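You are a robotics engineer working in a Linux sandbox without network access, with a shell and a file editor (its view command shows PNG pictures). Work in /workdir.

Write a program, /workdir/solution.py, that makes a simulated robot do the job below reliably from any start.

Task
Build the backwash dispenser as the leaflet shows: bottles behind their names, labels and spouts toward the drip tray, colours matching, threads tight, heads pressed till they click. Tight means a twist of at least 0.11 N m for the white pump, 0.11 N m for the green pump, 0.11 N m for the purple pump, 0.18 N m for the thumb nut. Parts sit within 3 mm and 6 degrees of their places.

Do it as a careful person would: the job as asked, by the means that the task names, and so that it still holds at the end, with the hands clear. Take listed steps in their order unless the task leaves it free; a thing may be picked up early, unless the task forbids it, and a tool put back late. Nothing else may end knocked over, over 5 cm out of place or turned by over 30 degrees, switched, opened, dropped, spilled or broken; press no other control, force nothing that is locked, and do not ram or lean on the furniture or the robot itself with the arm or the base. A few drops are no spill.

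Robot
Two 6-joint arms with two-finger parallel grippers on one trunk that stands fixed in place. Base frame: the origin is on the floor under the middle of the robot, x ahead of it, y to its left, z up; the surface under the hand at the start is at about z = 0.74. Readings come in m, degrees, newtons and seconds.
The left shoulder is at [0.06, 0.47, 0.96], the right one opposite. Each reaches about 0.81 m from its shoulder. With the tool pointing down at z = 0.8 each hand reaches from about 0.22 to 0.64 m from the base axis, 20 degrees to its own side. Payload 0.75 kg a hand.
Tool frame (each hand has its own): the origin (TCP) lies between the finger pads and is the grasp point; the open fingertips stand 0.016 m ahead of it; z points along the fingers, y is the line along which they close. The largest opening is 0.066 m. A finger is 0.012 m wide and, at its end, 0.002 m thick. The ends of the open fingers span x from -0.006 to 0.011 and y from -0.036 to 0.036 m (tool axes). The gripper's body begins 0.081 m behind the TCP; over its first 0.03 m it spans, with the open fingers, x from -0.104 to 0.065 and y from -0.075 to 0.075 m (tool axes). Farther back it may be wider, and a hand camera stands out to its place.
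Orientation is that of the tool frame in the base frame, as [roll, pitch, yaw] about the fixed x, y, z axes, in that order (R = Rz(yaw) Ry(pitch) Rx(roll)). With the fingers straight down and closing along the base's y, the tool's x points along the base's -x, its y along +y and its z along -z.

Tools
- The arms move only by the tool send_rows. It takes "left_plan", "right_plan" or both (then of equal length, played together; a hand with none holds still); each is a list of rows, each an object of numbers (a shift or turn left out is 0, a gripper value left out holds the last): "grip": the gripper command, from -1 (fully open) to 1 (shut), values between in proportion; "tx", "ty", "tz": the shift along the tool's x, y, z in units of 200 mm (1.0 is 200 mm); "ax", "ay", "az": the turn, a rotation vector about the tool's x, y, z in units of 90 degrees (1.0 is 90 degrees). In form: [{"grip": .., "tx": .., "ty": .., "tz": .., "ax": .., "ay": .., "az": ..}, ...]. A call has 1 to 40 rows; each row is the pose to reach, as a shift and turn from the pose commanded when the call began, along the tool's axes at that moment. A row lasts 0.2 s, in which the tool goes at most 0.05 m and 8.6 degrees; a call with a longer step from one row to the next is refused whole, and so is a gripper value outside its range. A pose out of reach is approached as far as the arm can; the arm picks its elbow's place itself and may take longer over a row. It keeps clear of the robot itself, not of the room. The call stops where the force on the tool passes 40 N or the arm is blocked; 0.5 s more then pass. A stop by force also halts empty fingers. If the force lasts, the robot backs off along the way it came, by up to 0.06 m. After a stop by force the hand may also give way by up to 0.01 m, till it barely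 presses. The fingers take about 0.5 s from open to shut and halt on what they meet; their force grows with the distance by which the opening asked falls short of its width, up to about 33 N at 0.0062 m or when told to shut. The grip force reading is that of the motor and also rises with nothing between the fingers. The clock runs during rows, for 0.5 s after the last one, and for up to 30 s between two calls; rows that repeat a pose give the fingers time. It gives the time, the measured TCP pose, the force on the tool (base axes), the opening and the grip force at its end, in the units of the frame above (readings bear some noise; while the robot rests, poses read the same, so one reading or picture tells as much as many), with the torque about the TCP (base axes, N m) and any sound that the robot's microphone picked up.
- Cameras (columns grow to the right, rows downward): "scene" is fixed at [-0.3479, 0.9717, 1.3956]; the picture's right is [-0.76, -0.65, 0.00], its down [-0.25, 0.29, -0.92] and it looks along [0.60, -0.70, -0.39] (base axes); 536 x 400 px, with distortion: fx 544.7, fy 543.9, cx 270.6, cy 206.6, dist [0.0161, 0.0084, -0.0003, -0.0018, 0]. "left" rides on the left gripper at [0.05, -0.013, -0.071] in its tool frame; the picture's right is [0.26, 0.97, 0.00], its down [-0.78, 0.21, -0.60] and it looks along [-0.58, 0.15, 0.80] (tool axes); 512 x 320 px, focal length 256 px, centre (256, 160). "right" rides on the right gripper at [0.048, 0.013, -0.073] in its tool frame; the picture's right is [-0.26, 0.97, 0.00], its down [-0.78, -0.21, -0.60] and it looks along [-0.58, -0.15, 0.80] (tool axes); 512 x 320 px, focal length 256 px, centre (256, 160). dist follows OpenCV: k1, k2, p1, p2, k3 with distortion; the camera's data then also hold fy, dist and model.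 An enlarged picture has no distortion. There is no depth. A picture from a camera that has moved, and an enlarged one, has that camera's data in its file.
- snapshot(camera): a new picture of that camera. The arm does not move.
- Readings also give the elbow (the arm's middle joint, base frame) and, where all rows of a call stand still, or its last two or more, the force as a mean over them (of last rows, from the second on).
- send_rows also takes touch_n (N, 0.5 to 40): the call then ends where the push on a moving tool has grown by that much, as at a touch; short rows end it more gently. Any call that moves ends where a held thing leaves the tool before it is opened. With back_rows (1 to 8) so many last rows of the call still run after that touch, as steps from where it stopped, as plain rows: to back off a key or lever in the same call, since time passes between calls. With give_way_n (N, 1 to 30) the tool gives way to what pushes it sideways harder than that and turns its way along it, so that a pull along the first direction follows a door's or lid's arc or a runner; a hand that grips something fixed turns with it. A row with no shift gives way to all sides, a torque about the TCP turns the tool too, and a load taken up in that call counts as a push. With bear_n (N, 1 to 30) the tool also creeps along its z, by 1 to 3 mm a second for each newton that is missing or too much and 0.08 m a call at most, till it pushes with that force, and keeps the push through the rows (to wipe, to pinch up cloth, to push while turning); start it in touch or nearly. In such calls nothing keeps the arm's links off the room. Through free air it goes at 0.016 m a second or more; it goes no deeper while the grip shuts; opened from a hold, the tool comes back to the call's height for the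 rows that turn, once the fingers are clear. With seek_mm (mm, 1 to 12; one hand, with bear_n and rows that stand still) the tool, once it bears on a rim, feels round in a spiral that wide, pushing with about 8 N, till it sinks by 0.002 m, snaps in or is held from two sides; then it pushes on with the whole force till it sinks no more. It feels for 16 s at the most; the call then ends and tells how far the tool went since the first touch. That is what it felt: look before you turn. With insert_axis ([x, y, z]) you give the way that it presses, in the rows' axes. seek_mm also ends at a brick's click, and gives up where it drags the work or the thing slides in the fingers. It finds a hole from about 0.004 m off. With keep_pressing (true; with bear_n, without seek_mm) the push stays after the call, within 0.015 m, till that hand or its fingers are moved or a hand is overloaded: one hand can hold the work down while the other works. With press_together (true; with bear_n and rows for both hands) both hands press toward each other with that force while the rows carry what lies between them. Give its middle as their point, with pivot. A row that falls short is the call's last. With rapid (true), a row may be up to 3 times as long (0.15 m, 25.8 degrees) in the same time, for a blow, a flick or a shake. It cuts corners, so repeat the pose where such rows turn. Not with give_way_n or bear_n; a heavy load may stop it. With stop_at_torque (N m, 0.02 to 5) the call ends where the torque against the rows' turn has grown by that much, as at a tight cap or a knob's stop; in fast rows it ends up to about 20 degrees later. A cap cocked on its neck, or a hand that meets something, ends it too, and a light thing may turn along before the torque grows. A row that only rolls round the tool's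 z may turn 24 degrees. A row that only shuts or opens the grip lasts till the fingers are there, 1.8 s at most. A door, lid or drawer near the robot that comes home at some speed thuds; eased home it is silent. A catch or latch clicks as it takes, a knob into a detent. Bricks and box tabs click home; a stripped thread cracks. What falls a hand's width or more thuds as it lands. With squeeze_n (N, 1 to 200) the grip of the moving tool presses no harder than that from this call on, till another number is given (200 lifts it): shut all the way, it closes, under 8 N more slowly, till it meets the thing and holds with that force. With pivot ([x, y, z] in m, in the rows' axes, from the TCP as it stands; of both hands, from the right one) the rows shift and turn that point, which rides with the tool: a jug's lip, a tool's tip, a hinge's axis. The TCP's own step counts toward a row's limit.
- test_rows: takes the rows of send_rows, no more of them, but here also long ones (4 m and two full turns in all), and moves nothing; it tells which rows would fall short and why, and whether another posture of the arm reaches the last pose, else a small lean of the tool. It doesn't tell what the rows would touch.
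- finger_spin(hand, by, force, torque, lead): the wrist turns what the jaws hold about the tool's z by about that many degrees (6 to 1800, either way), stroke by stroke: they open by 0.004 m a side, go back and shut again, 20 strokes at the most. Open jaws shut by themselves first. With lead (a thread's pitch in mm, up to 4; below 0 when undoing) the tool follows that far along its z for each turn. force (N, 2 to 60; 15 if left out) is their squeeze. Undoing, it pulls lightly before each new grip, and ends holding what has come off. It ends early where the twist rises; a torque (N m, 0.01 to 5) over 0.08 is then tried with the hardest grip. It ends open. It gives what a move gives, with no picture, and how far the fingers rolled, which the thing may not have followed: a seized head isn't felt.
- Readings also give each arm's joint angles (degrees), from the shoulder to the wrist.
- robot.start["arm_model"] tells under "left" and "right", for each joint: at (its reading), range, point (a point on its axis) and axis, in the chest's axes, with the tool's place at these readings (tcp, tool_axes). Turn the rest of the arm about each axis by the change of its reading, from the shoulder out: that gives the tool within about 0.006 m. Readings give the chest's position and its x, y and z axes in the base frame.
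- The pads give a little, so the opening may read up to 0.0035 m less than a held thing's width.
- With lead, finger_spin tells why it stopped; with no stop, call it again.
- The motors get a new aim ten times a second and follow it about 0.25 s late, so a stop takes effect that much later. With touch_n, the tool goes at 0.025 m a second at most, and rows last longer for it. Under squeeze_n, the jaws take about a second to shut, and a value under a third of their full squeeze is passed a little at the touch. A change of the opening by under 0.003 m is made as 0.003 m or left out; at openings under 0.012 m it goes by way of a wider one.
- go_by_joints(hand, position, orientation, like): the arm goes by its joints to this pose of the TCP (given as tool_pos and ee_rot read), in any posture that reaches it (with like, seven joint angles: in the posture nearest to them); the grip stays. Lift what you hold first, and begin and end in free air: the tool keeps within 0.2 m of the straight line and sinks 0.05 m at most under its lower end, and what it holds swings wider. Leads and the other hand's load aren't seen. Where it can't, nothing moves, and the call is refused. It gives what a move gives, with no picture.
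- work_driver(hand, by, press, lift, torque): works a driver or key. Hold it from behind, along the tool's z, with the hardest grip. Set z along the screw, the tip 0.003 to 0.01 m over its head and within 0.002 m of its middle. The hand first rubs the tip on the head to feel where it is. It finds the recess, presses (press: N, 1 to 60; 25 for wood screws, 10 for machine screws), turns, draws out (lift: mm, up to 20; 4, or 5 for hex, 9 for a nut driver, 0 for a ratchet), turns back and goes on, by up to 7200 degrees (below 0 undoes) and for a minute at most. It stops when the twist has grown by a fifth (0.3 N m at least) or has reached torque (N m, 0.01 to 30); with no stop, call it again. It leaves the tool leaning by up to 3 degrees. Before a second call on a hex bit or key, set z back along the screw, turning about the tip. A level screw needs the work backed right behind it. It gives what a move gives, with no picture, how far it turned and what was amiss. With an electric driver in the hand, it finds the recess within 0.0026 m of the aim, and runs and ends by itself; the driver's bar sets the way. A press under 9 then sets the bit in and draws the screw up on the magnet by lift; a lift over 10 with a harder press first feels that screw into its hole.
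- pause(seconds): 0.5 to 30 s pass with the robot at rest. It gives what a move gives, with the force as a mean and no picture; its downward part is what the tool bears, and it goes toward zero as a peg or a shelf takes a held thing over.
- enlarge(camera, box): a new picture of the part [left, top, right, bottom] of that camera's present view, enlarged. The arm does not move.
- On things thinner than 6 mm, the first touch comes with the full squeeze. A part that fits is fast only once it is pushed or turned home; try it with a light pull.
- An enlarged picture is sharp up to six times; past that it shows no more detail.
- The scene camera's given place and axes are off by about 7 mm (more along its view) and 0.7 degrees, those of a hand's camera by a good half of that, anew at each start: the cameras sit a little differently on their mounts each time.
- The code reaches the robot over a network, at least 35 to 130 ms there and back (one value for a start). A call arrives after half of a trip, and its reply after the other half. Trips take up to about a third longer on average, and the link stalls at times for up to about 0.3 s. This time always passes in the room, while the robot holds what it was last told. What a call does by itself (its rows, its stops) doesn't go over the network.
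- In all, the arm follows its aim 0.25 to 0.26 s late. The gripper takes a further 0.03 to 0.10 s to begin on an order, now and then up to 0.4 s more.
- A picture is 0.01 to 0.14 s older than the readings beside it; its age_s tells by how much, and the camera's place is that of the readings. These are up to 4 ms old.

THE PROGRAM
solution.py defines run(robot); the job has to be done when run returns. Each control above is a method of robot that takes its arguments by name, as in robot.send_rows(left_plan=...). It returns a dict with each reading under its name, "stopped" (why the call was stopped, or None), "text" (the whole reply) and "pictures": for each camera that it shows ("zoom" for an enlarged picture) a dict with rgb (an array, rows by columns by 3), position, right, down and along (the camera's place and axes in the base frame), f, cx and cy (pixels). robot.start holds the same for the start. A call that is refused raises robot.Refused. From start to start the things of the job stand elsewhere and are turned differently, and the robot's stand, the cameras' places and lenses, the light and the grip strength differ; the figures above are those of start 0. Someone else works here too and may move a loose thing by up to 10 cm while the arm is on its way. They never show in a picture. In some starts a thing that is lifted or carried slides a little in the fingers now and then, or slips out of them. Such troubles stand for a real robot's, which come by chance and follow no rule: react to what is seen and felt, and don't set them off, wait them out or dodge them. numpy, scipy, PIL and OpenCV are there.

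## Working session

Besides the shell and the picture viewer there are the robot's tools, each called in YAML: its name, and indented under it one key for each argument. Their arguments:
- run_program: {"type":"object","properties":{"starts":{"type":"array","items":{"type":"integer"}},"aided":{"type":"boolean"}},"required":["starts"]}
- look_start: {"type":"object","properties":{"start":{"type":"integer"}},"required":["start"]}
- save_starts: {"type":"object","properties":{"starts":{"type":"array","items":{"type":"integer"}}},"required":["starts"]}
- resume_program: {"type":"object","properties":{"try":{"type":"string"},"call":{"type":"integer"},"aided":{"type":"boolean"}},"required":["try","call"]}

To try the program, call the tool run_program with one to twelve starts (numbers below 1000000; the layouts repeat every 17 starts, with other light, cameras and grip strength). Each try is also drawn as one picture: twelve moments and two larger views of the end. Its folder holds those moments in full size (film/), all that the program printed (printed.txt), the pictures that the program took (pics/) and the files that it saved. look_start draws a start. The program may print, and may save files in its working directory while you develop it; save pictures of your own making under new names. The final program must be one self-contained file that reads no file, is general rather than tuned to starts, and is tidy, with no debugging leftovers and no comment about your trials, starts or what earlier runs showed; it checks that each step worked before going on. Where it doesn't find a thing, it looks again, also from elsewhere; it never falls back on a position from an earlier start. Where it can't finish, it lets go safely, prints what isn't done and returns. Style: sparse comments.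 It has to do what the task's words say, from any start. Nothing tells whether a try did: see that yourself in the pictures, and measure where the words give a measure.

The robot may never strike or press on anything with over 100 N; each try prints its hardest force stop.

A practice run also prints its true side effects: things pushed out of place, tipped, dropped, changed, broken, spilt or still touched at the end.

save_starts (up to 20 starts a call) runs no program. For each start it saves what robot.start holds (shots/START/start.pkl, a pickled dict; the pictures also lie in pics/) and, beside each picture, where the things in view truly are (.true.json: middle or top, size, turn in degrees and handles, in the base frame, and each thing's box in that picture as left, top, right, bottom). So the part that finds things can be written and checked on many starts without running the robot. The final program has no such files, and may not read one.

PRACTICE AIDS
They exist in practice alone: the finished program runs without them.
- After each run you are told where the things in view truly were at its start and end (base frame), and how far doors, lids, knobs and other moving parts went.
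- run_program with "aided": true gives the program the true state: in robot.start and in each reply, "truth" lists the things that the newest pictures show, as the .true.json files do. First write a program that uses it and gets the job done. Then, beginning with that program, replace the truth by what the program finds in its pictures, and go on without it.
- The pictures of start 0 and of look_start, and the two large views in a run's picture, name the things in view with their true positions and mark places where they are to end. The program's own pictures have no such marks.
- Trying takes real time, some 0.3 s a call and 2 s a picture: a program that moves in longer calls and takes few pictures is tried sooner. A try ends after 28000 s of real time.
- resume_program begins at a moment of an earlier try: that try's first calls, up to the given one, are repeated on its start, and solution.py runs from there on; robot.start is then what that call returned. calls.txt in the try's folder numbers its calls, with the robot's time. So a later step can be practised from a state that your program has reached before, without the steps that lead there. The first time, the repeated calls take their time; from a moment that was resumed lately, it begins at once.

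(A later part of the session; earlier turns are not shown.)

```bash
cd /workdir && wc src/*.py && cat tools/build.sh && ls runs | tail -15
```

```text
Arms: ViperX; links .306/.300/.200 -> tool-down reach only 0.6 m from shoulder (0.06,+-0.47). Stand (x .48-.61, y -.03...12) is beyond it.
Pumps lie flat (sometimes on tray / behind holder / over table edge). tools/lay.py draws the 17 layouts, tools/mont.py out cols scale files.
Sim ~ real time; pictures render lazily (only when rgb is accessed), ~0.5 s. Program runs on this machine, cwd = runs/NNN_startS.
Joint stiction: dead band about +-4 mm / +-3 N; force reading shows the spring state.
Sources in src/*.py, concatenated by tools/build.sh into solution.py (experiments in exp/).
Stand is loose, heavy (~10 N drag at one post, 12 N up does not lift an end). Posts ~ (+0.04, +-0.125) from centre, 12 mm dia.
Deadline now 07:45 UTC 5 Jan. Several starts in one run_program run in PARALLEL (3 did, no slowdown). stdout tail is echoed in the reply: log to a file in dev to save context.
runs/005_start{2,5,9}/p*.pkl = close-up pictures (dict rgb,position,right,down,along,f,cx,cy,truth,read) for measuring geometry. src/base0.py = throw-away experiment lib (fk/ik verified).
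   135    485   3105 src/a_math.py
   167    947   7104 src/b_shape.py
   101    887   5723 src/base0.py
   185    943   7017 src/c_models.py
   304   2115  15240 src/d_fit.py
   314   1965  15366 src/e_arm.py
   337   2441  18077 src/f_plan.py
   170   1049   8823 src/g_world.py
   294   1971  16052 src/h_find.py
   231   1437  11799 src/i_hands.py
   235   1580  12593 src/j_clear.py
   226   1389  11655 src/k_fit.py
   165    793   7328 src/l_job.py
  2864  18002 139882 total
#!/bin/bash
# build.sh            -> final solution.py
# build.sh x.py ...   -> sources + dev harness + experiment files
cd /workdir
if [ $# = 0 ]; then cat src/[a-z]_*.py | grep -v 'self.note = ' > solution.py; else cat src/[a-z]_*.py exp/dev.py "$@" > solution.py; fi
python -c "import ast;ast.parse(open('solution.py').read())" && wc -l solution.py
034_start121
034_start123
034_start125
034_start129
034_start131
034_start133
034_start134
035_start122
035_start124
035_start126
035_start127
035_start128
035_start130
035_start132
035_start135
```

```bash
cd /workdir && cat src/h_find.py
```

```text
# ---------------------------------------------------------------- finding things

# For each kind: the tint of its bulk, that patch's height, least width and greatest distance from the middle (mm),
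# and the step and period of the turns to try.
LOOKS = dict(holder=(WOOD, 105, 18, 90, 6, 180), bottle=(AMBER, 70, 25, 45, 10, 90),
             bar=(WHITE, 22, 20, 130, 3, 180), tray=(DARK, 10, 25, 95, 4, 180), grid=(WHITE | DARK, 12, 20, 95, 4, 180),
             pump=(OWN, 20, 13, 16, 6, 360), head=(OWN, 14, 12, 12, 12, 360), nut=(BRASS, 12, 10, 14, 360, 360))
SMALL, ROUND = ('pump', 'head', 'nut'), ('pump', 'nut')
OVERTURNED = dict(nut=shift(z=21.6 * MM) @ turn(EX, 180), head=shift(z=31 * MM) @ turn(EX, 180))
LABELS = dict(white=((-0.04, 0.07), 0.055), green=((-0.29, -0.15), 0.15), purple=((0.13, 0.5), 0.22))


def grounded(shape, T):
    return shift(z=-apply(T, shape.corners)[:, 2].min()) @ T


def restings(part):
    """How a thing may lie, with its bulk over the origin."""
    if part.kind == 'pump':
        lying = [(17, 83), (17, 91), (17, 101), (29, 76)] + part.fallen * [(19, 114), (22, 128), (26, 143)]
        return [shift(z=z * MM) @ turn(EY, tilt) @ shift(z=-10 * MM) for z, tilt in lying]
    sides = dict(bottle=[turn(EY, 90)], nut=[turn(EY, tilt) for tilt in (39, 90, 180)],
                 head=[turn(EY, -19), turn(EX, 180)] + [turn(EX, 83 * k) @ turn(EZ, 13 * k) for k in (-1, 1)])
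    bulk = shift(z=-part.shape.middle[2])
    return ([shift(z=z * MM) for z in ((14, 0) if part.kind == 'bar' else (0,))]
            + [grounded(part.shape, T @ bulk) for T in part.fallen * sides.get(part.kind, [])])


def looseness(part):
    spin = 0.01 if part.kind in ROUND else 5
    return spread(4, (5, 5, spin)) if part.kind == 'pump' or part.fallen else spread((4, 4, 0.2), (0.1, 0.1, spin))


def overlap(a, b):
    """How deep two bodies reach into each other, in mm."""
    if norm(a.middle - b.middle) > a.shape.radius + b.shape.radius + 0.01:
        return -10.0
    return -min(u.shape.distance(apply(inv(u.T) @ v.T, v.shape.points)).min() for u, v in ((a, b), (b, a))) / MM


def silhouette(pic, bodies):
    mask = np.zeros(pic.size[::-1], np.uint8)
    for body in bodies:
        for hull in body.shape.hulls:
            X = apply(body.T, hull)
            if pic.local(X)[:, 2].max() > 0:
                cv2.fillConvexPoly(mask, cv2.convexHull(np.clip(pic.project(X), -3e4, 3e4).astype(np.int32)), 1)
    return cv2.dilate(mask, np.ones((7, 7))) > 0


class World(Bearings):
    """Knows where the things are; self.things holds those that are found."""

    def __init__(self, robot):
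        super().__init__(robot)
        kinds = ['holder', 'bottle', 'bottle', 'bottle', 'tray', 'grid', 'bar', 'nut', 'nut']
        self.parts = [Part(kind, np.eye(4)) for kind in kinds]
        self.parts += [Part(kind, np.eye(4), colour) for colour in reversed(TINTS) for kind in ('pump', 'head')]
        self.names = Node(np.eye(4), self.stand, SHAPES['names'])
        self.rough = set()

    def all(self, kind, colour=None):
        return [part for part in self.parts if part.kind == kind and colour in (None, part.colour)]

    def missing(self):
        return [part for part in self.parts if part not in self.things]

    def solids(self, part):
        return [b for b in self.things if b is not part and b.kind not in ('leaflet', 'rest')]

    def seeds(self, arm, wide, part):
        """Places where the picture shows enough of the part's colour and no known thing accounts for it."""
        tint, height, width, reach = LOOKS[part.kind][:4]
        beneath = ['stand', 'tray', 'holder'] * (part.kind in SMALL)
        if part.fallen and not tint & DARK:
            beneath += ['stand', 'tray', 'grid', 'rest'] + ['bar'] * (part.colour != 'white')
        known = [arm.fingers] + [self.names] * (not part.fallen) + [b for b in self.things if b.kind not in beneath]
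        X = wide.lift(np.dstack(np.meshgrid(*map(np.arange, wide.size))), TABLE + height * MM)
        mask = (wide.tints & (tint or TINTS[part.colour]) > 0) & ~silhouette(wide, known) & (self.inland(X) > -0.02)
        mask &= norm(X - wide.camera.p) < 0.6
        mask = cv2.morphologyEx(mask.astype(np.uint8), cv2.MORPH_CLOSE, np.ones((5, 5)))
        thick = 2 * cv2.distanceTransform(np.pad(mask, 1), cv2.DIST_L2, 3)[1:-1, 1:-1] * wide.local(X)[..., 2] / wide.f
        merit = np.where(thick > width * MM, np.minimum(thick / (width * MM), 2.2) + thick, 0)
        if part.colour == 'white':
            merit *= np.exp(2 * wide.shades[..., 2])
        for _ in range(3):
            if merit.max() > 0:
                seed = X.reshape(-1, 3)[merit.argmax()]
                merit[norm(X - seed) < max(1.3 * reach, 25) * MM] = 0
                yield seed
        if part.fallen and wide.inside(wide.project(np.r_[part.p[:2], TABLE])):
            yield np.r_[part.p[:2], TABLE + height * MM]

    def guesses(self, wide, part, seed):
        """Poses in which the part would show at the seed."""
        step, period = LOOKS[part.kind][4:]
        for z in (0, 11, 20, 30, 114) if part.fallen else (0,):
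            p = np.r_[wide.lift(wide.project(seed), seed[2] + z * MM)[:2], TABLE + z * MM]
            if not z or min(b.shape.distance(apply(inv(b.T), [p]))[0] for b in self.solids(part)) < part.shape.radius / 2:
                for T in restings(part):
                    yaws = range(0, period, step) if abs(T[2, 2]) > 0.99 else range(0, 360, min(step, 15))
                    yield from (flat(*p, yaw) @ T for yaw in yaws)

    def likeness(self, wide, part, fit):
        """How far edges and colours bear a part out; zero if they speak against it."""
        others, X = self.bodies(part), apply(part.T, part.shape.spots)
        shown = wide.shows(X, others)
        tints = wide.at(wide.tints, X)
        colours = (tints & part.tints > 0)[shown].sum() / max(shown.sum(), 1)
        bare = (tints == BARE)[shown].sum() / max(shown.sum(), 1)
        in_view = wide.shows(apply(part.T, part.shape.edges[::4, :3]), others).mean()
        sunk = max(overlap(part, b) for b in self.solids(part))
        if fit.score(part) < 0.74 or colours < 0.35 or in_view < 0.5 or bare > (0.3 if part.kind in SMALL else 0.12) or sunk > 8:
            return 0
        if part.kind == 'bar' and not part.fallen:
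            rests = [b for b in self.things if b.kind == 'rest']
            on_rest = all((np.abs(apply(inv(b.T), part.p)[:2]) < (0.03, 0.1)).all() for b in rests)
            if on_rest != (part.p[2] > TABLE + 7 * MM):
                return 0
        astray = abs(max(sunk, (TABLE - apply(part.T, part.shape.corners)[:, 2].min()) / MM))
        return max(fit.score(part) + 0.3 * colours - 0.015 * part.fallen * max(astray - 3, 0), 0)

    def locate(self, arm, wide, part, poses, reach):
        """Tries the poses, each slid by up to some mm, and keeps the best if the pictures bear it out."""
        others, hand, best = self.bodies(part), arm.hand.rel, (0, 0, part.T)
        found = search(wide, part, poses, reach, others, 2 if part.kind in SMALL else 4, 3)
        found = [T for score, T in found if score > max(0.3, found[0][0] - 0.08)]
        if not found:
            return False
        pics = arm.enlarge(wide, np.vstack([apply(T, part.shape.corners) for T in found])) or [wide]
        if part.kind not in SMALL:
            step = 1.5 * MM / norm(part.shape.corners[:, :2]).max() / DEG
            poses = [about(apply(T, part.shape.middle), turn(EZ, k * step)) @ T for T in found for k in range(-4, 5)]
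            found = [T for _, T in search(pics[0], part, poses, 9, others, 1.2, 4)]
        if part.fallen and part.kind in OVERTURNED:
            found += [T @ OVERTURNED[part.kind] for T in found]
        for part.T in found:
            for span in (6, 2.5):
                fit = Fit(pics, [part], {part: looseness(part), arm.hand: spread((1, 1, 2.5), 0.3)}, others, span,
                          {arm.hand: hand})
            likeness = self.likeness(wide, part, fit)
            best = max(best, (likeness * fit.seen.get(part, 0) ** (0.22 * part.fallen), likeness, part.T), key=lambda b: b[0])
            arm.hand.rel = hand
        _, likeness, part.T = best
        if likeness:
            whole = wide.shows(apply(part.T, part.shape.spots), [arm.fingers]).all()
            near = norm(wide.camera.p - part.middle) < 0.42
            (self.rough.discard if whole and near and likeness > 1.05 else self.rough.add)(part)
        return likeness > 0

    def discover(self, arm, wide):
        failed = set()
        for part in self.missing():
            for seed in () if repr(part) in failed else self.seeds(arm, wide, part):
                if self.locate(arm, wide, part, list(self.guesses(wide, part, seed)), LOOKS[part.kind][3]):
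                    self.things.append(part)
                    break
            else:
                failed.add(repr(part))
        self.read_labels(wide)

    def lose(self, part):
        self.things.remove(part)
        part.attach(None)
        if part.kind == 'bottle':
            part.shape, part.colour, part.faces = SHAPES['bottle'], None, {0, 1, 2, 3}

    def survey(self, near=None):
        """Looks over the bench, from ever new places, till nothing is missing."""
        X = apply(self.bench, [(x, y, 0.015) for x in np.arange(-0.26, 0.3, 0.03) for y in np.arange(-0.6, 0.61, 0.03)])
        weights = np.ones(len(X)) if near is None else 0.004 + np.exp(-(norm((X - near)[:, :2]) / 0.13) ** 2)
        for view in itertools.count():
            missing = self.missing()
            if not missing or (view > 23 and missing == self.all('holder')):
                self.parts = [part for part in self.parts if part not in missing]
                self.floor = TABLE
                return
            if view == 32:
                raise Trouble(f'cannot find: {missing}')
            self.floor = TABLE + (0.13 if any(part.shape.hi[2] > 0.1 for part in missing) else 0.06)
            if view in (10, 20):
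                for part in [p for p in self.things if p.kind in SMALL and not p.parent and (view > 10 or p in self.rough)]:
                    self.recheck(part)
                weights = np.sqrt(weights)
            targets = X[self.chance.choice(len(X), 9, p=weights / weights.sum())]
            views = [(self.vantage(arm, X, weights * (0.6 if arm in self.parked else 1), targets,
                                   (0.33 if view < 12 else 0.26,), self.things), arm) for arm in self.arms]
            (_, q), arm = max(views, key=lambda v: v[0][0])
            self.go(arm, q)
            wide = arm.picture()
            self.discover(arm, wide)
            c = wide.local(X)
            seen = arm.sees(c) * np.minimum(0.33 / norm(c), 1) ** 2
            weights *= 1 - seen * np.where(hidden(arm.camera.p, X, self.things), 0.35, 0.8)

    def view(self, part):
        """Takes a wide picture from where the part shows best."""
        X = apply(part.T, part.shape.middle + 1.25 * (part.shape.points[::7] - part.shape.middle))
        X[:, 2] = np.maximum(X[:, 2], TABLE + 0.01)
        far = 0.18 + part.shape.radius * 0.8
        targets = part.middle + self.chance.normal(0, (0.02, 0.02, 0), (2, 3))

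        def wish(Q, C):
            """A new place, and not from straight above, where metal glares."""
            return np.minimum(0.7 + np.abs(Q - arm.q).max(1) / 100, np.where(unit(C[:, :3, 3] - part.middle)[:, 2] > 0.93, 0.7, 1))
        views = []
        for arm in self.arms:
            views.append((self.vantage(arm, X, 0.85 if arm in self.parked else 1, targets, far * np.array([1, 1.3, 1.7]),
                                       self.solids(part), far, wish), arm))
        (_, q), arm = max(views, key=lambda v: v[0][0])
        self.go(arm, q)
        return arm, arm.picture()

    def recheck(self, part):
        arm, wide = self.view(part)
        poses = [about(part.middle, turn(EZ, k * LOOKS[part.kind][4])) @ part.T for k in (-1, 0, 1)]
        if self.locate(arm, wide, part, poses, LOOKS[part.kind][3] * 0.6 + 20 if part in self.rough else 20):
            self.read_labels(wide)
            return True
        self.lose(part)
        self.discover(arm, wide)
        return False

    def inspect(self, part):
        """Looks closely at a part that lies on the bench, and for it if it is gone."""
        for _ in range(3):
            if part in self.things and self.recheck(part):
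                return
            self.survey(part.middle)

    def regain(self):
        for part in self.missing():
            self.survey(part.middle)

    def label(self, bottle, face):
        """Points on the label if it is on this face, and the way the face looks."""
        F = bottle.T @ turn(EZ, 90 * face)
        return apply(F, np.array([(-27.5, y, z) for z in range(23, 75, 7) for y in range(-10, 11, 5)]) * MM), -F[:3, 0]

    def read_labels(self, wide):
        bottles = [bottle for bottle in self.all('bottle') if bottle in self.things]
        for bottle in bottles:
            if bottle.shape is SHAPES['labelled']:
                continue
            probe = Node(bottle.T, None, bottle.shape)
            for span in (8, 3):
                fit = Fit([wide], [probe], {probe: spread((5, 5, 1), (0.3, 0.3, 1))}, self.bodies(bottle), span)
            for face in range(4) if fit.score(probe) > 0.6 else ():
                X, normal = self.label(probe, face)
                shown = wide.shows(X, self.bodies(bottle))
                if shown.mean() > 0.4 and unit(wide.camera.p - X.mean(0)) @ normal > 0.22:
                    shades = wide.at(wide.shades, X[shown])
                    r, b, _ = np.median(shades[shades[:, 2] >= np.median(shades[:, 2])], axis=0)
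                    for colour, (hue, slack) in LABELS.items():
                        if norm(np.subtract((r, b), hue)) < slack and self.all('bottle', colour) in ([], [bottle]):
                            bottle.colour, bottle.faces, bottle.shape = colour, {face}, SHAPES['labelled']
                    sure = len(bottles) == 3 and norm(wide.camera.p - bottle.middle) < 0.4
                    if r > 0.03 and b < 0.05 and sure and len(bottle.faces) > 1:
                        bottle.faces.discard(face)
            if len(bottle.faces) == 1:
                bottle.T, bottle.faces = bottle.T @ turn(EZ, 90 * bottle.faces.pop()), {0}
        unread = [bottle for bottle in self.all('bottle') if not bottle.colour]
        if len(unread) == 1:
            unread[0].colour, = set(LABELS) - {bottle.colour for bottle in self.all('bottle')}

    def seek_label(self, bottle):
        """Looks at the faces not yet seen; tells whether the label is known after that."""
        for face in list(bottle.faces) * 2:
            if face in bottle.faces and not (bottle.colour and len(bottle.faces) == 1):
                X, normal = self.label(bottle, face)
                targets = X.mean(0) + self.chance.normal(0, 0.04, (4, 3))
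                views = [(self.vantage(arm, X, 1 / len(X), targets, (0.17, 0.22, 0.3), self.things, 0.3,
                                       lambda Q, C: np.clip(unit(C[:, :3, 3] - X.mean(0)) @ normal - 0.25, 0, 0.3)), arm)
                         for arm in self.arms]
                (gain, q), arm = max(views, key=lambda v: v[0][0])
                if gain > 0.005:
                    self.go(arm, q)
                    self.read_labels(arm.picture())
        return bottle.colour and len(bottle.faces) == 1

    def explore(self):
        self.calibrate()
        self.bench = self.stand.T
        self.bounds = self.stand.p[1] - 0.55, self.stand.p[1] + 0.7
        self.survey()
        outermost = min(apply(part.T, part.shape.corners)[:, 1].min() for part in self.parts)
        self.bounds = min(self.bounds[0], outermost - 0.13), self.bounds[1]
        for part in self.parts:
            if part in self.rough:
                self.inspect(part)
        bar, = self.all('bar')
        self.things.append(Part('rest', flat(*bar.p[:2], TABLE, yaw_of(bar.T))))
```

```bash
cd /workdir && cat src/i_hands.py src/j_clear.py
```

```text
# ---------------------------------------------------------------- picking up and putting down

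IN_GRIP = spread((2.5, 0.7, 2.5), (2, 5, 2))


def lattice(*reaches):
    """Shifts of up to some mm along each axis."""
    return np.array(list(itertools.product(*[np.arange(-(r // 1.5), r // 1.5 + 1) for r in reaches]))) * 1.5 * MM


def merit(score, fit, part, start):
    """Ranks fits by the edges that they explain, less a little for moving the part."""
    moved = norm(apply(part.T, part.shape.corners) - apply(start, part.shape.corners)).max()
    return (score - 0.5 - 0.3 * np.sqrt(moved)) * np.sqrt(fit.seen.get(part, 0))


class Handling(World):
    def track(self, arm, part, reach):
        """Measures a part that lies close before the hand."""
        wide, others, home, hand, found = arm.picture(), self.bodies(part), part.T, arm.hand.rel, []
        level = [T for _, T in search(wide, part, [home], reach, others, 1.2, 2)]
        for T in [home] + level + sweep([wide], part, [home], lattice(reach, reach, 6), others, 3):
            sag = shift(z=(home - T)[2, 3])
            part.T, arm.hand.rel = sag @ T, sag @ hand
            for span in (4, 2):
                fit = Fit([wide], [part], {part: looseness(part), arm.hand: spread((1, 1, 2.5), 0.25)}, others, span,
                          {arm.hand: hand})
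            X = apply(part.T, part.shape.spots)
            score = fit.score(part) - np.mean((wide.at(wide.tints, X) == BARE) & wide.shows(X, others))
            found.append((merit(score, fit, part, home), score, part.T, arm.hand.rel))
            arm.hand.rel = hand
        _, score, *best = max(found, key=lambda f: f[0])
        self.note = score, fit.seen.get(part, 0), twist(inv(home) @ best[0]), twist(inv(hand) @ best[1])
        part.T, arm.hand.rel = best if score > 0.55 else (home, hand)
        arm.trust_sight()
        return score > 0.55

    def way_out(self, arm, part, T, gap):
        """The shift that takes the hand from T to free air, or else to where it is least cramped."""
        end = self.space(part).way_out(arm, T, gap)[1]
        if end is not None:
            return end[:3, 3] - T[:3, 3]
        inward = unit((arm.shoulder - T[:3, 3]) * (1, 1, 0))
        return self.space(arm=arm).roomiest(arm, T, gap, 20, [
            length * unit(up * EZ + back * inward - T[:3, 2])
            for length, up, back in itertools.product((0.05, 0.035, 0.02), (0, 1, 5), (0, 0.5, 1.5, 4))])

    def take(self, part, move):
        """Closes the hand on the part; tells whether the part was there."""
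        arm = move.arm
        back = self.way_out(arm, part, part.T @ move.grasp, move.gap)
        self.go(arm, arm.joints(shift(*back) @ part.T @ move.grasp))
        if not self.track(arm, part, 12):
            return False
        arm.slide(shift(*0.45 * back) @ part.T @ move.grasp, gap=move.gap, rest=1)
        if self.track(arm, part, 4):
            arm.slide(part.T @ move.grasp, 0.15)
            arm.settle(part.T @ move.grasp, margins(1.5, 2), tries=3)
            arm.grip(0)
            if abs(arm.gap + 1 - move.width) < 3.5:
                aside = apply(inv(arm.hand.T) @ part.T @ move.grasp, (PAD * MM, 0, 8 * MM))[1]
                part.T = shift(*-aside * arm.hand.T[:3, 1]) @ part.T
                self.hold(arm, part)
                return True
            arm.grip(move.gap)
        arm.slide(shift(*back) @ part.T @ move.grasp)
        arm.grip(WIDEST)
        return False

    def hold(self, arm, part):
        arm.pinch.rel = shift(PAD * MM, 0, 8 * MM)
        part.attach(arm.pinch)
        arm.held, arm.width = part, arm.gap
        arm.origin = None if part.fallen else part.T, inv(arm.load)

    def lift(self, arm, height):
        """Raises the part; a bottle that lay on its side swings down in the fingers meanwhile."""
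        for step in 5 * [0.026] if arm.held.kind == 'bottle' and tilt_of(arm.held.T) > 45 else [height]:
            slants = [(0, 0), *itertools.product(() if self.depth_in_seat(arm.held) else (0.3, 0.7), range(0, 360, 45))]
            shifts = [step * apply(turn(EZ, way), (slant, 0, 1)) for slant, way in slants]
            arm.slide(shift(*self.space(arm=arm).roomiest(arm, arm.hand.T, int(arm.gap), 3, shifts)) @ arm.hand.T, 0.2)
            self.measure(arm)

    def best_fit(self, pics, part, node, cov, poses):
        """Fits the part, by moving the node, from where it is and from other poses; keeps the best and gives its score."""
        home, start, others, found = node.rel, part.T, self.bodies(part), []
        carrier = inv(start) @ node.T
        for T in [start] + poses:
            node.T = T @ carrier
            fit = Fit(pics, [part], {node: cov}, others, 3)
            found.append((merit(fit.score(part) + 0.04 * (T is start), fit, part, start), fit.score(part), node.rel))
        _, score, best = max(found, key=lambda f: f[0])
        self.note = fit.seen.get(part, 0), twist(inv(home) @ best), np.sqrt(np.diag(fit.cov(node)))
        node.rel = best if score > 0.55 else home
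        return score

    def measure(self, arm, pics=None):
        """Finds how the part sits in the fingers, in which it may slide and pivot."""
        pics, part, P = pics or [arm.picture()], arm.held, arm.pinch.T
        poses = [P @ turn(EY, a) @ part.rel for a in 6 * np.sinh(np.arange(-13, 14) / 5)]
        poses += [part.T @ turn(EZ, a) for a in range(-28, 29, 4) if part.kind in ('head', 'bottle')]
        shifts = apply(frame(P), lattice(12, 0, 12))
        return self.best_fit(pics, part, arm.pinch, IN_GRIP, sweep(pics, part, poses, shifts, self.bodies(part)))

    def carrying(self, arm, T):
        """The hand's pose that has its part at T."""
        return T @ inv(arm.held.T) @ arm.hand.T

    def release(self, arm, onto=None):
        part, arm.held = arm.held, None
        part.attach(onto)
        arm.grip(arm.width + 1 + LET_GO, rows=2)
        return part

    def withdraw(self, arm, part):
        arm.slide(shift(*self.way_out(arm, part, arm.hand.T, int(arm.gap))) @ arm.hand.T, 0.3)
        arm.grip(WIDEST)

    def put_down(self, arm, goal):
        H = self.carrying(arm, goal)
        H[2, 3] += max(TABLE - apply(H, arm.fingers.shape.corners)[:, 2].min(), 0)
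        arm.slide(shift(z=8 * MM) @ H)
        arm.slide(shift(z=-4 * MM) @ H, 0.08, free=False)
        part = self.release(arm)
        part.T, part.fallen = shift(z=goal[2, 3] - part.p[2]) @ part.T, bool(tilt_of(goal) > 45) and part.kind != 'pump'
        if tilt_of(goal) < 45:
            part.T = flat(*part.p, yaw_of(part.T))
        self.withdraw(arm, part)

    def haul(self, arm, target, via=()):
        """Slides what the hand grips along the table, leading the arm by as much as it lags."""
        lead = np.zeros(2)
        for _ in range(5):
            stopped, via = arm.slide(shift(*lead) @ target, 0.12, via, free=False), ()
            short = (target[:3, 3] - arm.hand.p)[:2]
            if stopped or norm(short) < 4 * MM:
                break
            lead = np.clip(lead + 0.9 * short, -0.04, 0.04)
        arm.relax()

    def assembly(self):
        return [b for b in self.things if self.stand in b.chain()]

    def find_hand(self, arm, loose=(), reach=5):
        """Fits the hand, and the loose nodes, to what its own camera shows of the dispenser."""
        wide, free = arm.picture(), {arm.hand: spread(3, 0.3), **dict(loose)}
        priors = {node: node.rel for node in free}
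        for span in (reach, 2.5):
            fit = Fit([wide], self.assembly(), free, self.bodies(), span, priors)
        self.note = twist(inv(priors[arm.hand]) @ arm.hand.rel)
        arm.trust_sight()
        return fit

    def reach_for(self, arm, part, H, gap):
        """Brings the empty hand to a part of the dispenser."""
        back = self.way_out(arm, part, H, gap)
        self.go(arm, arm.joints(shift(*back) @ H))
        self.find_hand(arm, reach=9)
        arm.slide(shift(*0.45 * back) @ H, gap=gap, rest=1)
        self.find_hand(arm)
        arm.slide(H, 0.15)

    def find_stand(self, arm):
        """Fits the hand to the dispenser from afar; where the joints disagree by much, the stand has moved."""
        wide, hand, best = arm.picture(), arm.hand.rel, (0, arm.hand.rel)
        for reach, turns in ((5, 0), (12, 1), (30, 4), (110, 12)):
            poses = [self.stand.T @ turn(EZ, 2 * k) for k in range(-turns, turns + 1)]
            for _, T in search(wide, self.stand, poses, reach, self.bodies(self.stand), 2 + reach / 40, 1 + (reach > 5)):
                arm.hand.rel = self.stand.T @ inv(T) @ hand
                for span in (6, 3):
                    fit = Fit([wide], self.assembly(), {arm.hand: spread(4, 0.6)}, self.bodies(), span)
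                best = max(best, (fit.score(self.stand), arm.hand.rel), key=lambda b: b[0])
                arm.hand.rel = hand
            if best[0] > 0.75:
                break
        moved = hand @ inv(best[1]) @ self.stand.T
        self.note = best[0], twist(inv(self.stand.T) @ moved)
        if best[0] < 0.6:
            return False
        arm.hand.rel = best[1]
        ends = np.array([(0, y * MM, 0) for y in pm(POST)])
        if norm((apply(moved, ends) - apply(self.stand.T, ends))[:, :2]).max() > 6 * MM:
            self.stand.T = flat(*moved[:2, 3], TABLE, yaw_of(moved))
            arm.hand.rel = self.stand.T @ inv(moved) @ hand
        arm.trust_sight()
        return True

    def watch(self, arm, X):
        """Brings the other arm's camera to where it shows the points X and the stand."""
        other, middle, been = self.other(arm), X.mean(0), [self.other(arm).camera.p]
        S = apply(self.stand.T @ shift(z=2 * MM), self.stand.shape.edges[::40, :3])
        weights = np.r_[np.full(len(X), 1 / len(X)), np.full(len(S), 0.7 / len(S))]

        def aside(Q, C):
            d = C[:, :3, 3] - middle
            new = np.all([norm(C[:, :3, 3] - p) > 0.08 for p in been], axis=0)
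            return new * (d[:, 1] * other.side > 0.1) * np.clip(1.6 - unit(d)[:, 2], 0, 1)
        self.parked = []
        for _ in range(3):
            self.travel(other, self.vantage(other, np.r_[X, S], weights, [middle, (middle + self.stand.p) / 2],
                                            (0.3, 0.36, 0.45), self.things + [arm.fingers, arm.body], 0.33, aside)[1])
            if self.find_stand(other):
                return
            been.append(other.camera.p)
        raise Trouble('the stand is not where it was')

    def sight(self, arm, part, seat):
        """Fits both hands, a part and what it is to sit on to both cameras' pictures."""
        other, fixed = self.other(arm), [b for b in self.assembly() if b is not part]
        X = np.r_[apply(part.T, part.shape.corners), apply(seat.T, part.shape.corners * (1.3, 1.1, 0.1))]
        wide = other.picture()
        pics = [arm.picture(), wide] + other.enlarge(wide, X, 5)
        free = {arm.hand: spread(2, 0.3), other.hand: spread(1.5, 0.3)}
        if seat.parent is not self.stand:
            free[seat.parent] = spread((0.5, 0.5, 0.05), 0.02)
        priors = {node: node.rel for node in free}
        Fit(pics, fixed, free, self.bodies(), 6)
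        if arm.held:
            free[arm.pinch] = IN_GRIP
            self.measure(arm, pics)
        else:
            free[part] = spread(2, (2, 2, 0.01 if part.kind in ROUND else 2))
            turned = [seat.T @ turn(EZ, a) for a in (range(-30, 31, 3) if part.kind == 'head' else [0])]
            poses = sweep(pics, part, [part.T] + turned, lattice(6, 9, 6), self.bodies(part))
            self.best_fit(pics, part, part, free[part], [seat.T] + poses)
        fit = Fit(pics, fixed + [part], free, self.bodies(), 2, priors)
        for each in self.arms:
            each.trust_sight()
        return fit.score(part)


# ---------------------------------------------------------------- fetching parts

SLOT = dict(white=PITCH, green=0, purple=-PITCH)
RISE = dict(tray=0.035, grid=0.04, bottle=0.06, bar=0.045, nut=0.04, pump=0.125, head=0.035)
COLLAR_Z, HEAD_Z = 122.2, 29.0


def swerve(start, goals):
    """A cost for turning a part more than it has to be."""
    turns = np.array([norm(rvec(inv(start) @ T)) for T in goals])
    return (turns - turns.min()) / 2.5


def footprint(body, T):
    """The room that a body takes up as it is lifted."""
    return [Node(shift(z=z * MM) @ T, None, body.shape) for z in range(6, 45, 6)]


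def rides(part, holder):
    """Whether the part's bulk rests on the holder's foot."""
    x, y, z = apply(inv(holder.T) @ part.T, 10 * MM * EZ) / MM
    return part.kind in SMALL and abs(x) < 39 and abs(y) < 99 and z > (21 if part.kind == 'pump' else 16)


class Fetching(Handling):
    def __init__(self, robot):
        super().__init__(robot)
        self.holder_trail = []

    def place(self, part):
        """Where the part belongs."""
        y = SLOT.get(part.colour, 0)
        if part.kind == 'nut':
            y = POST if part is self.all('nut')[0] else -POST
        x, z = dict(tray=(TRAY_X, PLATE), grid=(TRAY_X, PLATE + 4), bottle=(ROW, PLATE), bar=(ROW, BAR_Z),
                    nut=(ROW, BAR_Z + 8), pump=(ROW, COLLAR_Z), head=(ROW, COLLAR_Z + HEAD_Z))[part.kind]
        return self.stand.T @ shift(x * MM, y * MM, z * MM)

    def goals(self, part):
        step = dict(bottle=360, head=360, nut=10, pump=10).get(part.kind, 180)
        return [self.place(part) @ turn(EZ, yaw) for yaw in range(0, 360, step)]

    def loose(self):
        return [part for part in self.parts if part in self.things and not part.parent]

    def stops(self, part, avoid, sideways=False):
        """Free places on the table for the part, and what speaks against each."""
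        space, lyings = Space([b for b in self.things if b is not part] + list(avoid), self.bounds), [np.eye(4)]
        if sideways or part.kind == 'pump':
            axis, tilt = part.T[:3, 2], dict(pump=86, bottle=90).get(part.kind, 102)
            lyings = [align(axis, apply(turn(EZ, way) @ turn(EY, tilt), EZ)) @ frame(part.T) @ shift(z=-10 * MM)
                      for way in ([heading(axis)] if abs(axis[2]) < 0.7 else range(0, 360, 45))]
        poses, costs = [], []
        for x, y in itertools.product(np.arange(-0.22, 0, 0.035), np.sinh(np.arange(-7, 8) * 0.25) * 0.16):
            for yaw in range(0, 360, 30):
                T = self.bench @ flat(x, y, 0, yaw) @ grounded(part.shape, lyings[self.chance.integers(len(lyings))])
                C = apply(T, part.shape.corners)
                base = C[part.shape.corners[:, 2] >= 0]
                if self.inland(base).min() > 0.015 and C[:, 0].min() > 0.21:
                    room = space.room(part.shape, T, 0.05)[0]
                    if room > 12:
                        poses.append(T)
                        costs.append(((50 - room) / 30) ** 2 + max(0.09 - self.inland(base).min(), 0) / 0.04)
        if not poses:
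            raise Trouble(f'there is no room to put the {part} down')
        return poses, np.array(costs)

    def plan(self, part, avoid=None):
        """The next move for a part; with bodies to avoid, it is one to a place on the table."""
        planner, goals, rise = Planner(self.arms, part, self.space(part)), self.goals(part), RISE[part.kind]
        toppled = part.kind != 'pump' and tilt_of(part.T) > 25
        move = planner.direct(part.T, goals, rise, extra=swerve(part.T, goals)) if avoid is None and not toppled else None
        if not move or move.cost > 5:
            stops, costs = self.stops(part, avoid or ())
            limit = move.cost - 2.5 if move else np.inf
            move = planner.relay(part.T, stops, costs + swerve(part.T, stops), goals, rise, limit) or move
            if toppled and not move and part.kind in ('bottle', *SMALL):
                move = planner.relay(part.T, *self.stops(part, avoid or (), True), stops[::5], 0.04)
        return move

    def access(self, part, without=(), extra=()):
        bodies = [b for b in self.things if b is not part and b not in without] + list(extra)
        return Planner(self.arms, part, Space(bodies, self.bounds)).easiest([part.T])

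    def in_the_way(self, part, spare):
        """The loose things that keep the hand from the part, and the room that it needs."""
        near = [b for b in self.loose() if b not in (part, spare) and norm(b.middle - part.middle) < 0.28]
        above = [b for b in near if b.kind == 'pump' and part.kind != 'holder'
                 and max(overlap(b, f) for f in footprint(part, part.T)) > 0]
        least, hand = self.access(part, near)
        if not hand:
            raise Trouble(f'the {part} is out of reach')
        if self.access(part, above)[0] < least + 4:
            near = above
        for b in sorted(near, key=lambda b: -b.shape.radius):
            bearable = max(least + 2, 7) if b.kind == 'holder' else least + 4
            if b not in above and self.access(part, [c for c in near if c is not b])[0] < bearable:
                near = [c for c in near if c is not b]
        hand = self.access(part, near)[1]
        return near, [Node(shift(z=-z) @ hand.T, None, hand.shape) for z in (0, 0.02)]

    def uncover(self, part, avoid=(), depth=0, spare=None):
        blockers, room = self.in_the_way(part, spare) if depth < 3 else ([], [])
        for b in sorted(blockers, key=lambda b: b.kind == 'holder'):
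            if b.kind == 'holder':
                self.shift_holder(b, part, [*avoid, *room], depth)
            else:
                self.set_aside(b, [*avoid, *room], depth + 1)

    def holder_moves(self, holder, part):
        """What the holder can sweep, sliding along its length or swinging by one end, and the things in the way."""
        slides = [[about(r * EX, turn(EZ, side * d / r / DEG)) for d in np.arange(0.02, 0.3, 0.02)]
                  for side in pm(1) for r in np.sign(-holder.T[0, 0]) * np.array([100, 0.6, 0.3])]
        swings = [[about(y * EY, turn(EZ, side * a)) for a in range(10, 91, 10)] for side in pm(1) for y in pm(0.04)]
        others = [b for b in self.things if b not in (holder, part) and not rides(b, holder)]
        for way, pushes in zip(slides + swings, [False] * 6 + [not rides(part, holder)] * 4):
            swept = []
            for T in way:
                swept = swept + [Node(holder.T @ T, None, holder.shape)]
                hit = [b for b in others if max(overlap(b, s) for s in swept) > -8]
                if (any(b.kind not in SMALL or b.parent for b in hit) or self.inland(swept[-1].p) < 0.065
                        or pushes and overlap(part, swept[-1]) > max(overlap(part, holder), -3) + 1):
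                    break
                yield swept, hit

    def shift_holder(self, holder, part, avoid, depth):
        """Moves the holder till the part can be reached."""
        planner, best, home = Planner(self.arms, holder, self.space(*self.loose())), (np.inf,), part.T
        riders = [b for b in self.loose() if rides(b, holder)]
        for swept, hit in list(self.holder_moves(holder, part)):
            motion = swept[-1].T @ inv(holder.T)
            part.T = motion @ home if part in riders else home
            cost = self.access(part, self.loose(), swept[-2:])[0] + 1.5 * len(hit) + 0.1 * len(swept)
            part.T = home
            if cost < best[0]:
                move = planner.along([holder.T] + [s.T for s in swept])
                cost += 0.3 * (move.cost if move else 12 + planner.easiest([swept[-1].T], 0)[0])
            best = min(best, (cost, swept, hit, motion), key=lambda b: b[0])
        if best[0] == np.inf:
            raise Trouble(f'the holder cannot be got away from the {part}')
        _, swept, hit, motion = best
        for b in hit:
            if self.access(b, [c for c in self.loose() if c is not holder])[0] < 20:
                self.set_aside(b, [*avoid, *swept], depth + 1)
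        self.uncover(holder, [*avoid, *swept], depth + 1, part)
        touched = [b for b in self.loose() if b is not holder and max(overlap(b, s) for s in swept) > -10]
        self.holder_trail.append(holder.T)
        self.rough.update(touched)
        self.drag(holder, swept[-1].T)
        for b in riders:
            b.T = motion @ b.T
        for b in touched:
            self.inspect(b)

    def drag(self, holder, goal):
        for _ in range(6):
            goal = min((goal, goal @ turn(EZ, 180)), key=lambda T: abs(yaw_of(inv(T) @ holder.T)))
            if norm(holder.p - goal[:3, 3]) < 0.018 and abs(yaw_of(inv(goal) @ holder.T)) < 8:
                return
            planner = Planner(self.arms, holder, self.space(holder))
            moves = [(planner.along([glide(holder.T, goal, share * k / 6) for k in range(7)]), share)
                     for share in (1, 0.75, 0.5, 0.3)]
            move = min(moves, key=lambda m: m[0].cost - 25 * m[1] if m[0] else np.inf)[0]
            if not move:
                break
            if self.take(holder, move):
                *via, target = [self.carrying(move.arm, glide(holder.T, move.goal, k / 6)) for k in range(1, 7)]
                self.haul(move.arm, target, via)
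                self.withdraw(move.arm, self.release(move.arm))
                holder.T = flat(*holder.p[:2], TABLE, yaw_of(holder.T))
            self.inspect(holder)
        raise Trouble('the holder does not go where it should')

    def fetch(self, part, avoid=None, depth=0):
        """Lifts the part for its next move, which it returns."""
        for _ in range(5):
            self.regain()
            if part in self.rough or part.fallen:
                self.inspect(part)
            if part.kind == 'bottle' and tilt_of(part.T) < 25 and not self.seek_label(part):
                part.T, part.faces, avoid = part.T @ turn(EZ, 90 * min(part.faces)), {0, 1, 2, 3}, avoid or ()
            self.uncover(part, avoid or (), depth)
            move = self.plan(part, avoid)
            if move and self.take(part, move):
                self.lift(move.arm, max(self.depth_in_seat(part), 0.05))
                return move
            self.rough.add(part)
        raise Trouble(f'the {part} cannot be picked up')

    def depth_in_seat(self, part):
        """How far the part has to rise to be clear of its seat."""
        d = part.p - self.place(part)[:3, 3]
        return max(RISE[part.kind] - d[2], 0) if norm(d[:2]) < 0.03 else 0

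    def carry(self, arm, goal, grasp, rise, choice):
        """Takes the held part to some height over the goal, or over another of a choice if it has slid in the fingers."""
        for attempt in range(3):
            if goal is None or (np.abs(twist(grasp @ arm.load)) > margins(6, 6)).any():
                goals, costs = choice()
                planner, ease = Planner(self.arms, arm.held, self.space(arm.held)), shift(z=5 * MM)
                cost, hand = planner.easiest(ease @ goals, rise - 5 * MM, costs + swerve(arm.held.T, goals))
                if cost > 40:
                    return None
                goal, grasp = inv(ease) @ hand.T @ arm.load, inv(arm.load)
            elif attempt:
                break
            self.go(arm, arm.joints(self.carrying(arm, shift(z=rise) @ goal)), 0.7)
            self.measure(arm)
        return goal

    def lay_down(self, arm, goal=None, grasp=None, avoid=()):
        part = arm.held
        lying = tilt_of(part.T if goal is None else goal) > 45 and part.kind in ('bottle', *SMALL)
        for sideways in (lying, lying, not lying and part.kind in SMALL):
            goal = self.carry(arm, goal, grasp, 0.04, lambda: self.stops(part, avoid, sideways))
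            if goal is not None:
                return self.put_down(arm, goal)
        raise Trouble(f'the {part} cannot be put down')

    def set_aside(self, part, avoid, depth=0):
        move = self.fetch(part, avoid, depth)
        self.lay_down(move.arm, move.goal, move.grasp, avoid)

    def bring(self, part):
        """Gets the part over its seat; gives the arm that holds it and its goal."""
        for _ in range(6):
            move = self.fetch(part)
            if not move.then:
                move.goal = self.carry(move.arm, move.goal, move.grasp, RISE[part.kind], lambda: (self.goals(part), 0))
                if move.goal is not None:
                    return move.arm, move.goal
            self.lay_down(move.arm, move.goal, move.grasp)
        raise Trouble(f'no grasp takes the {part} to its place')
```

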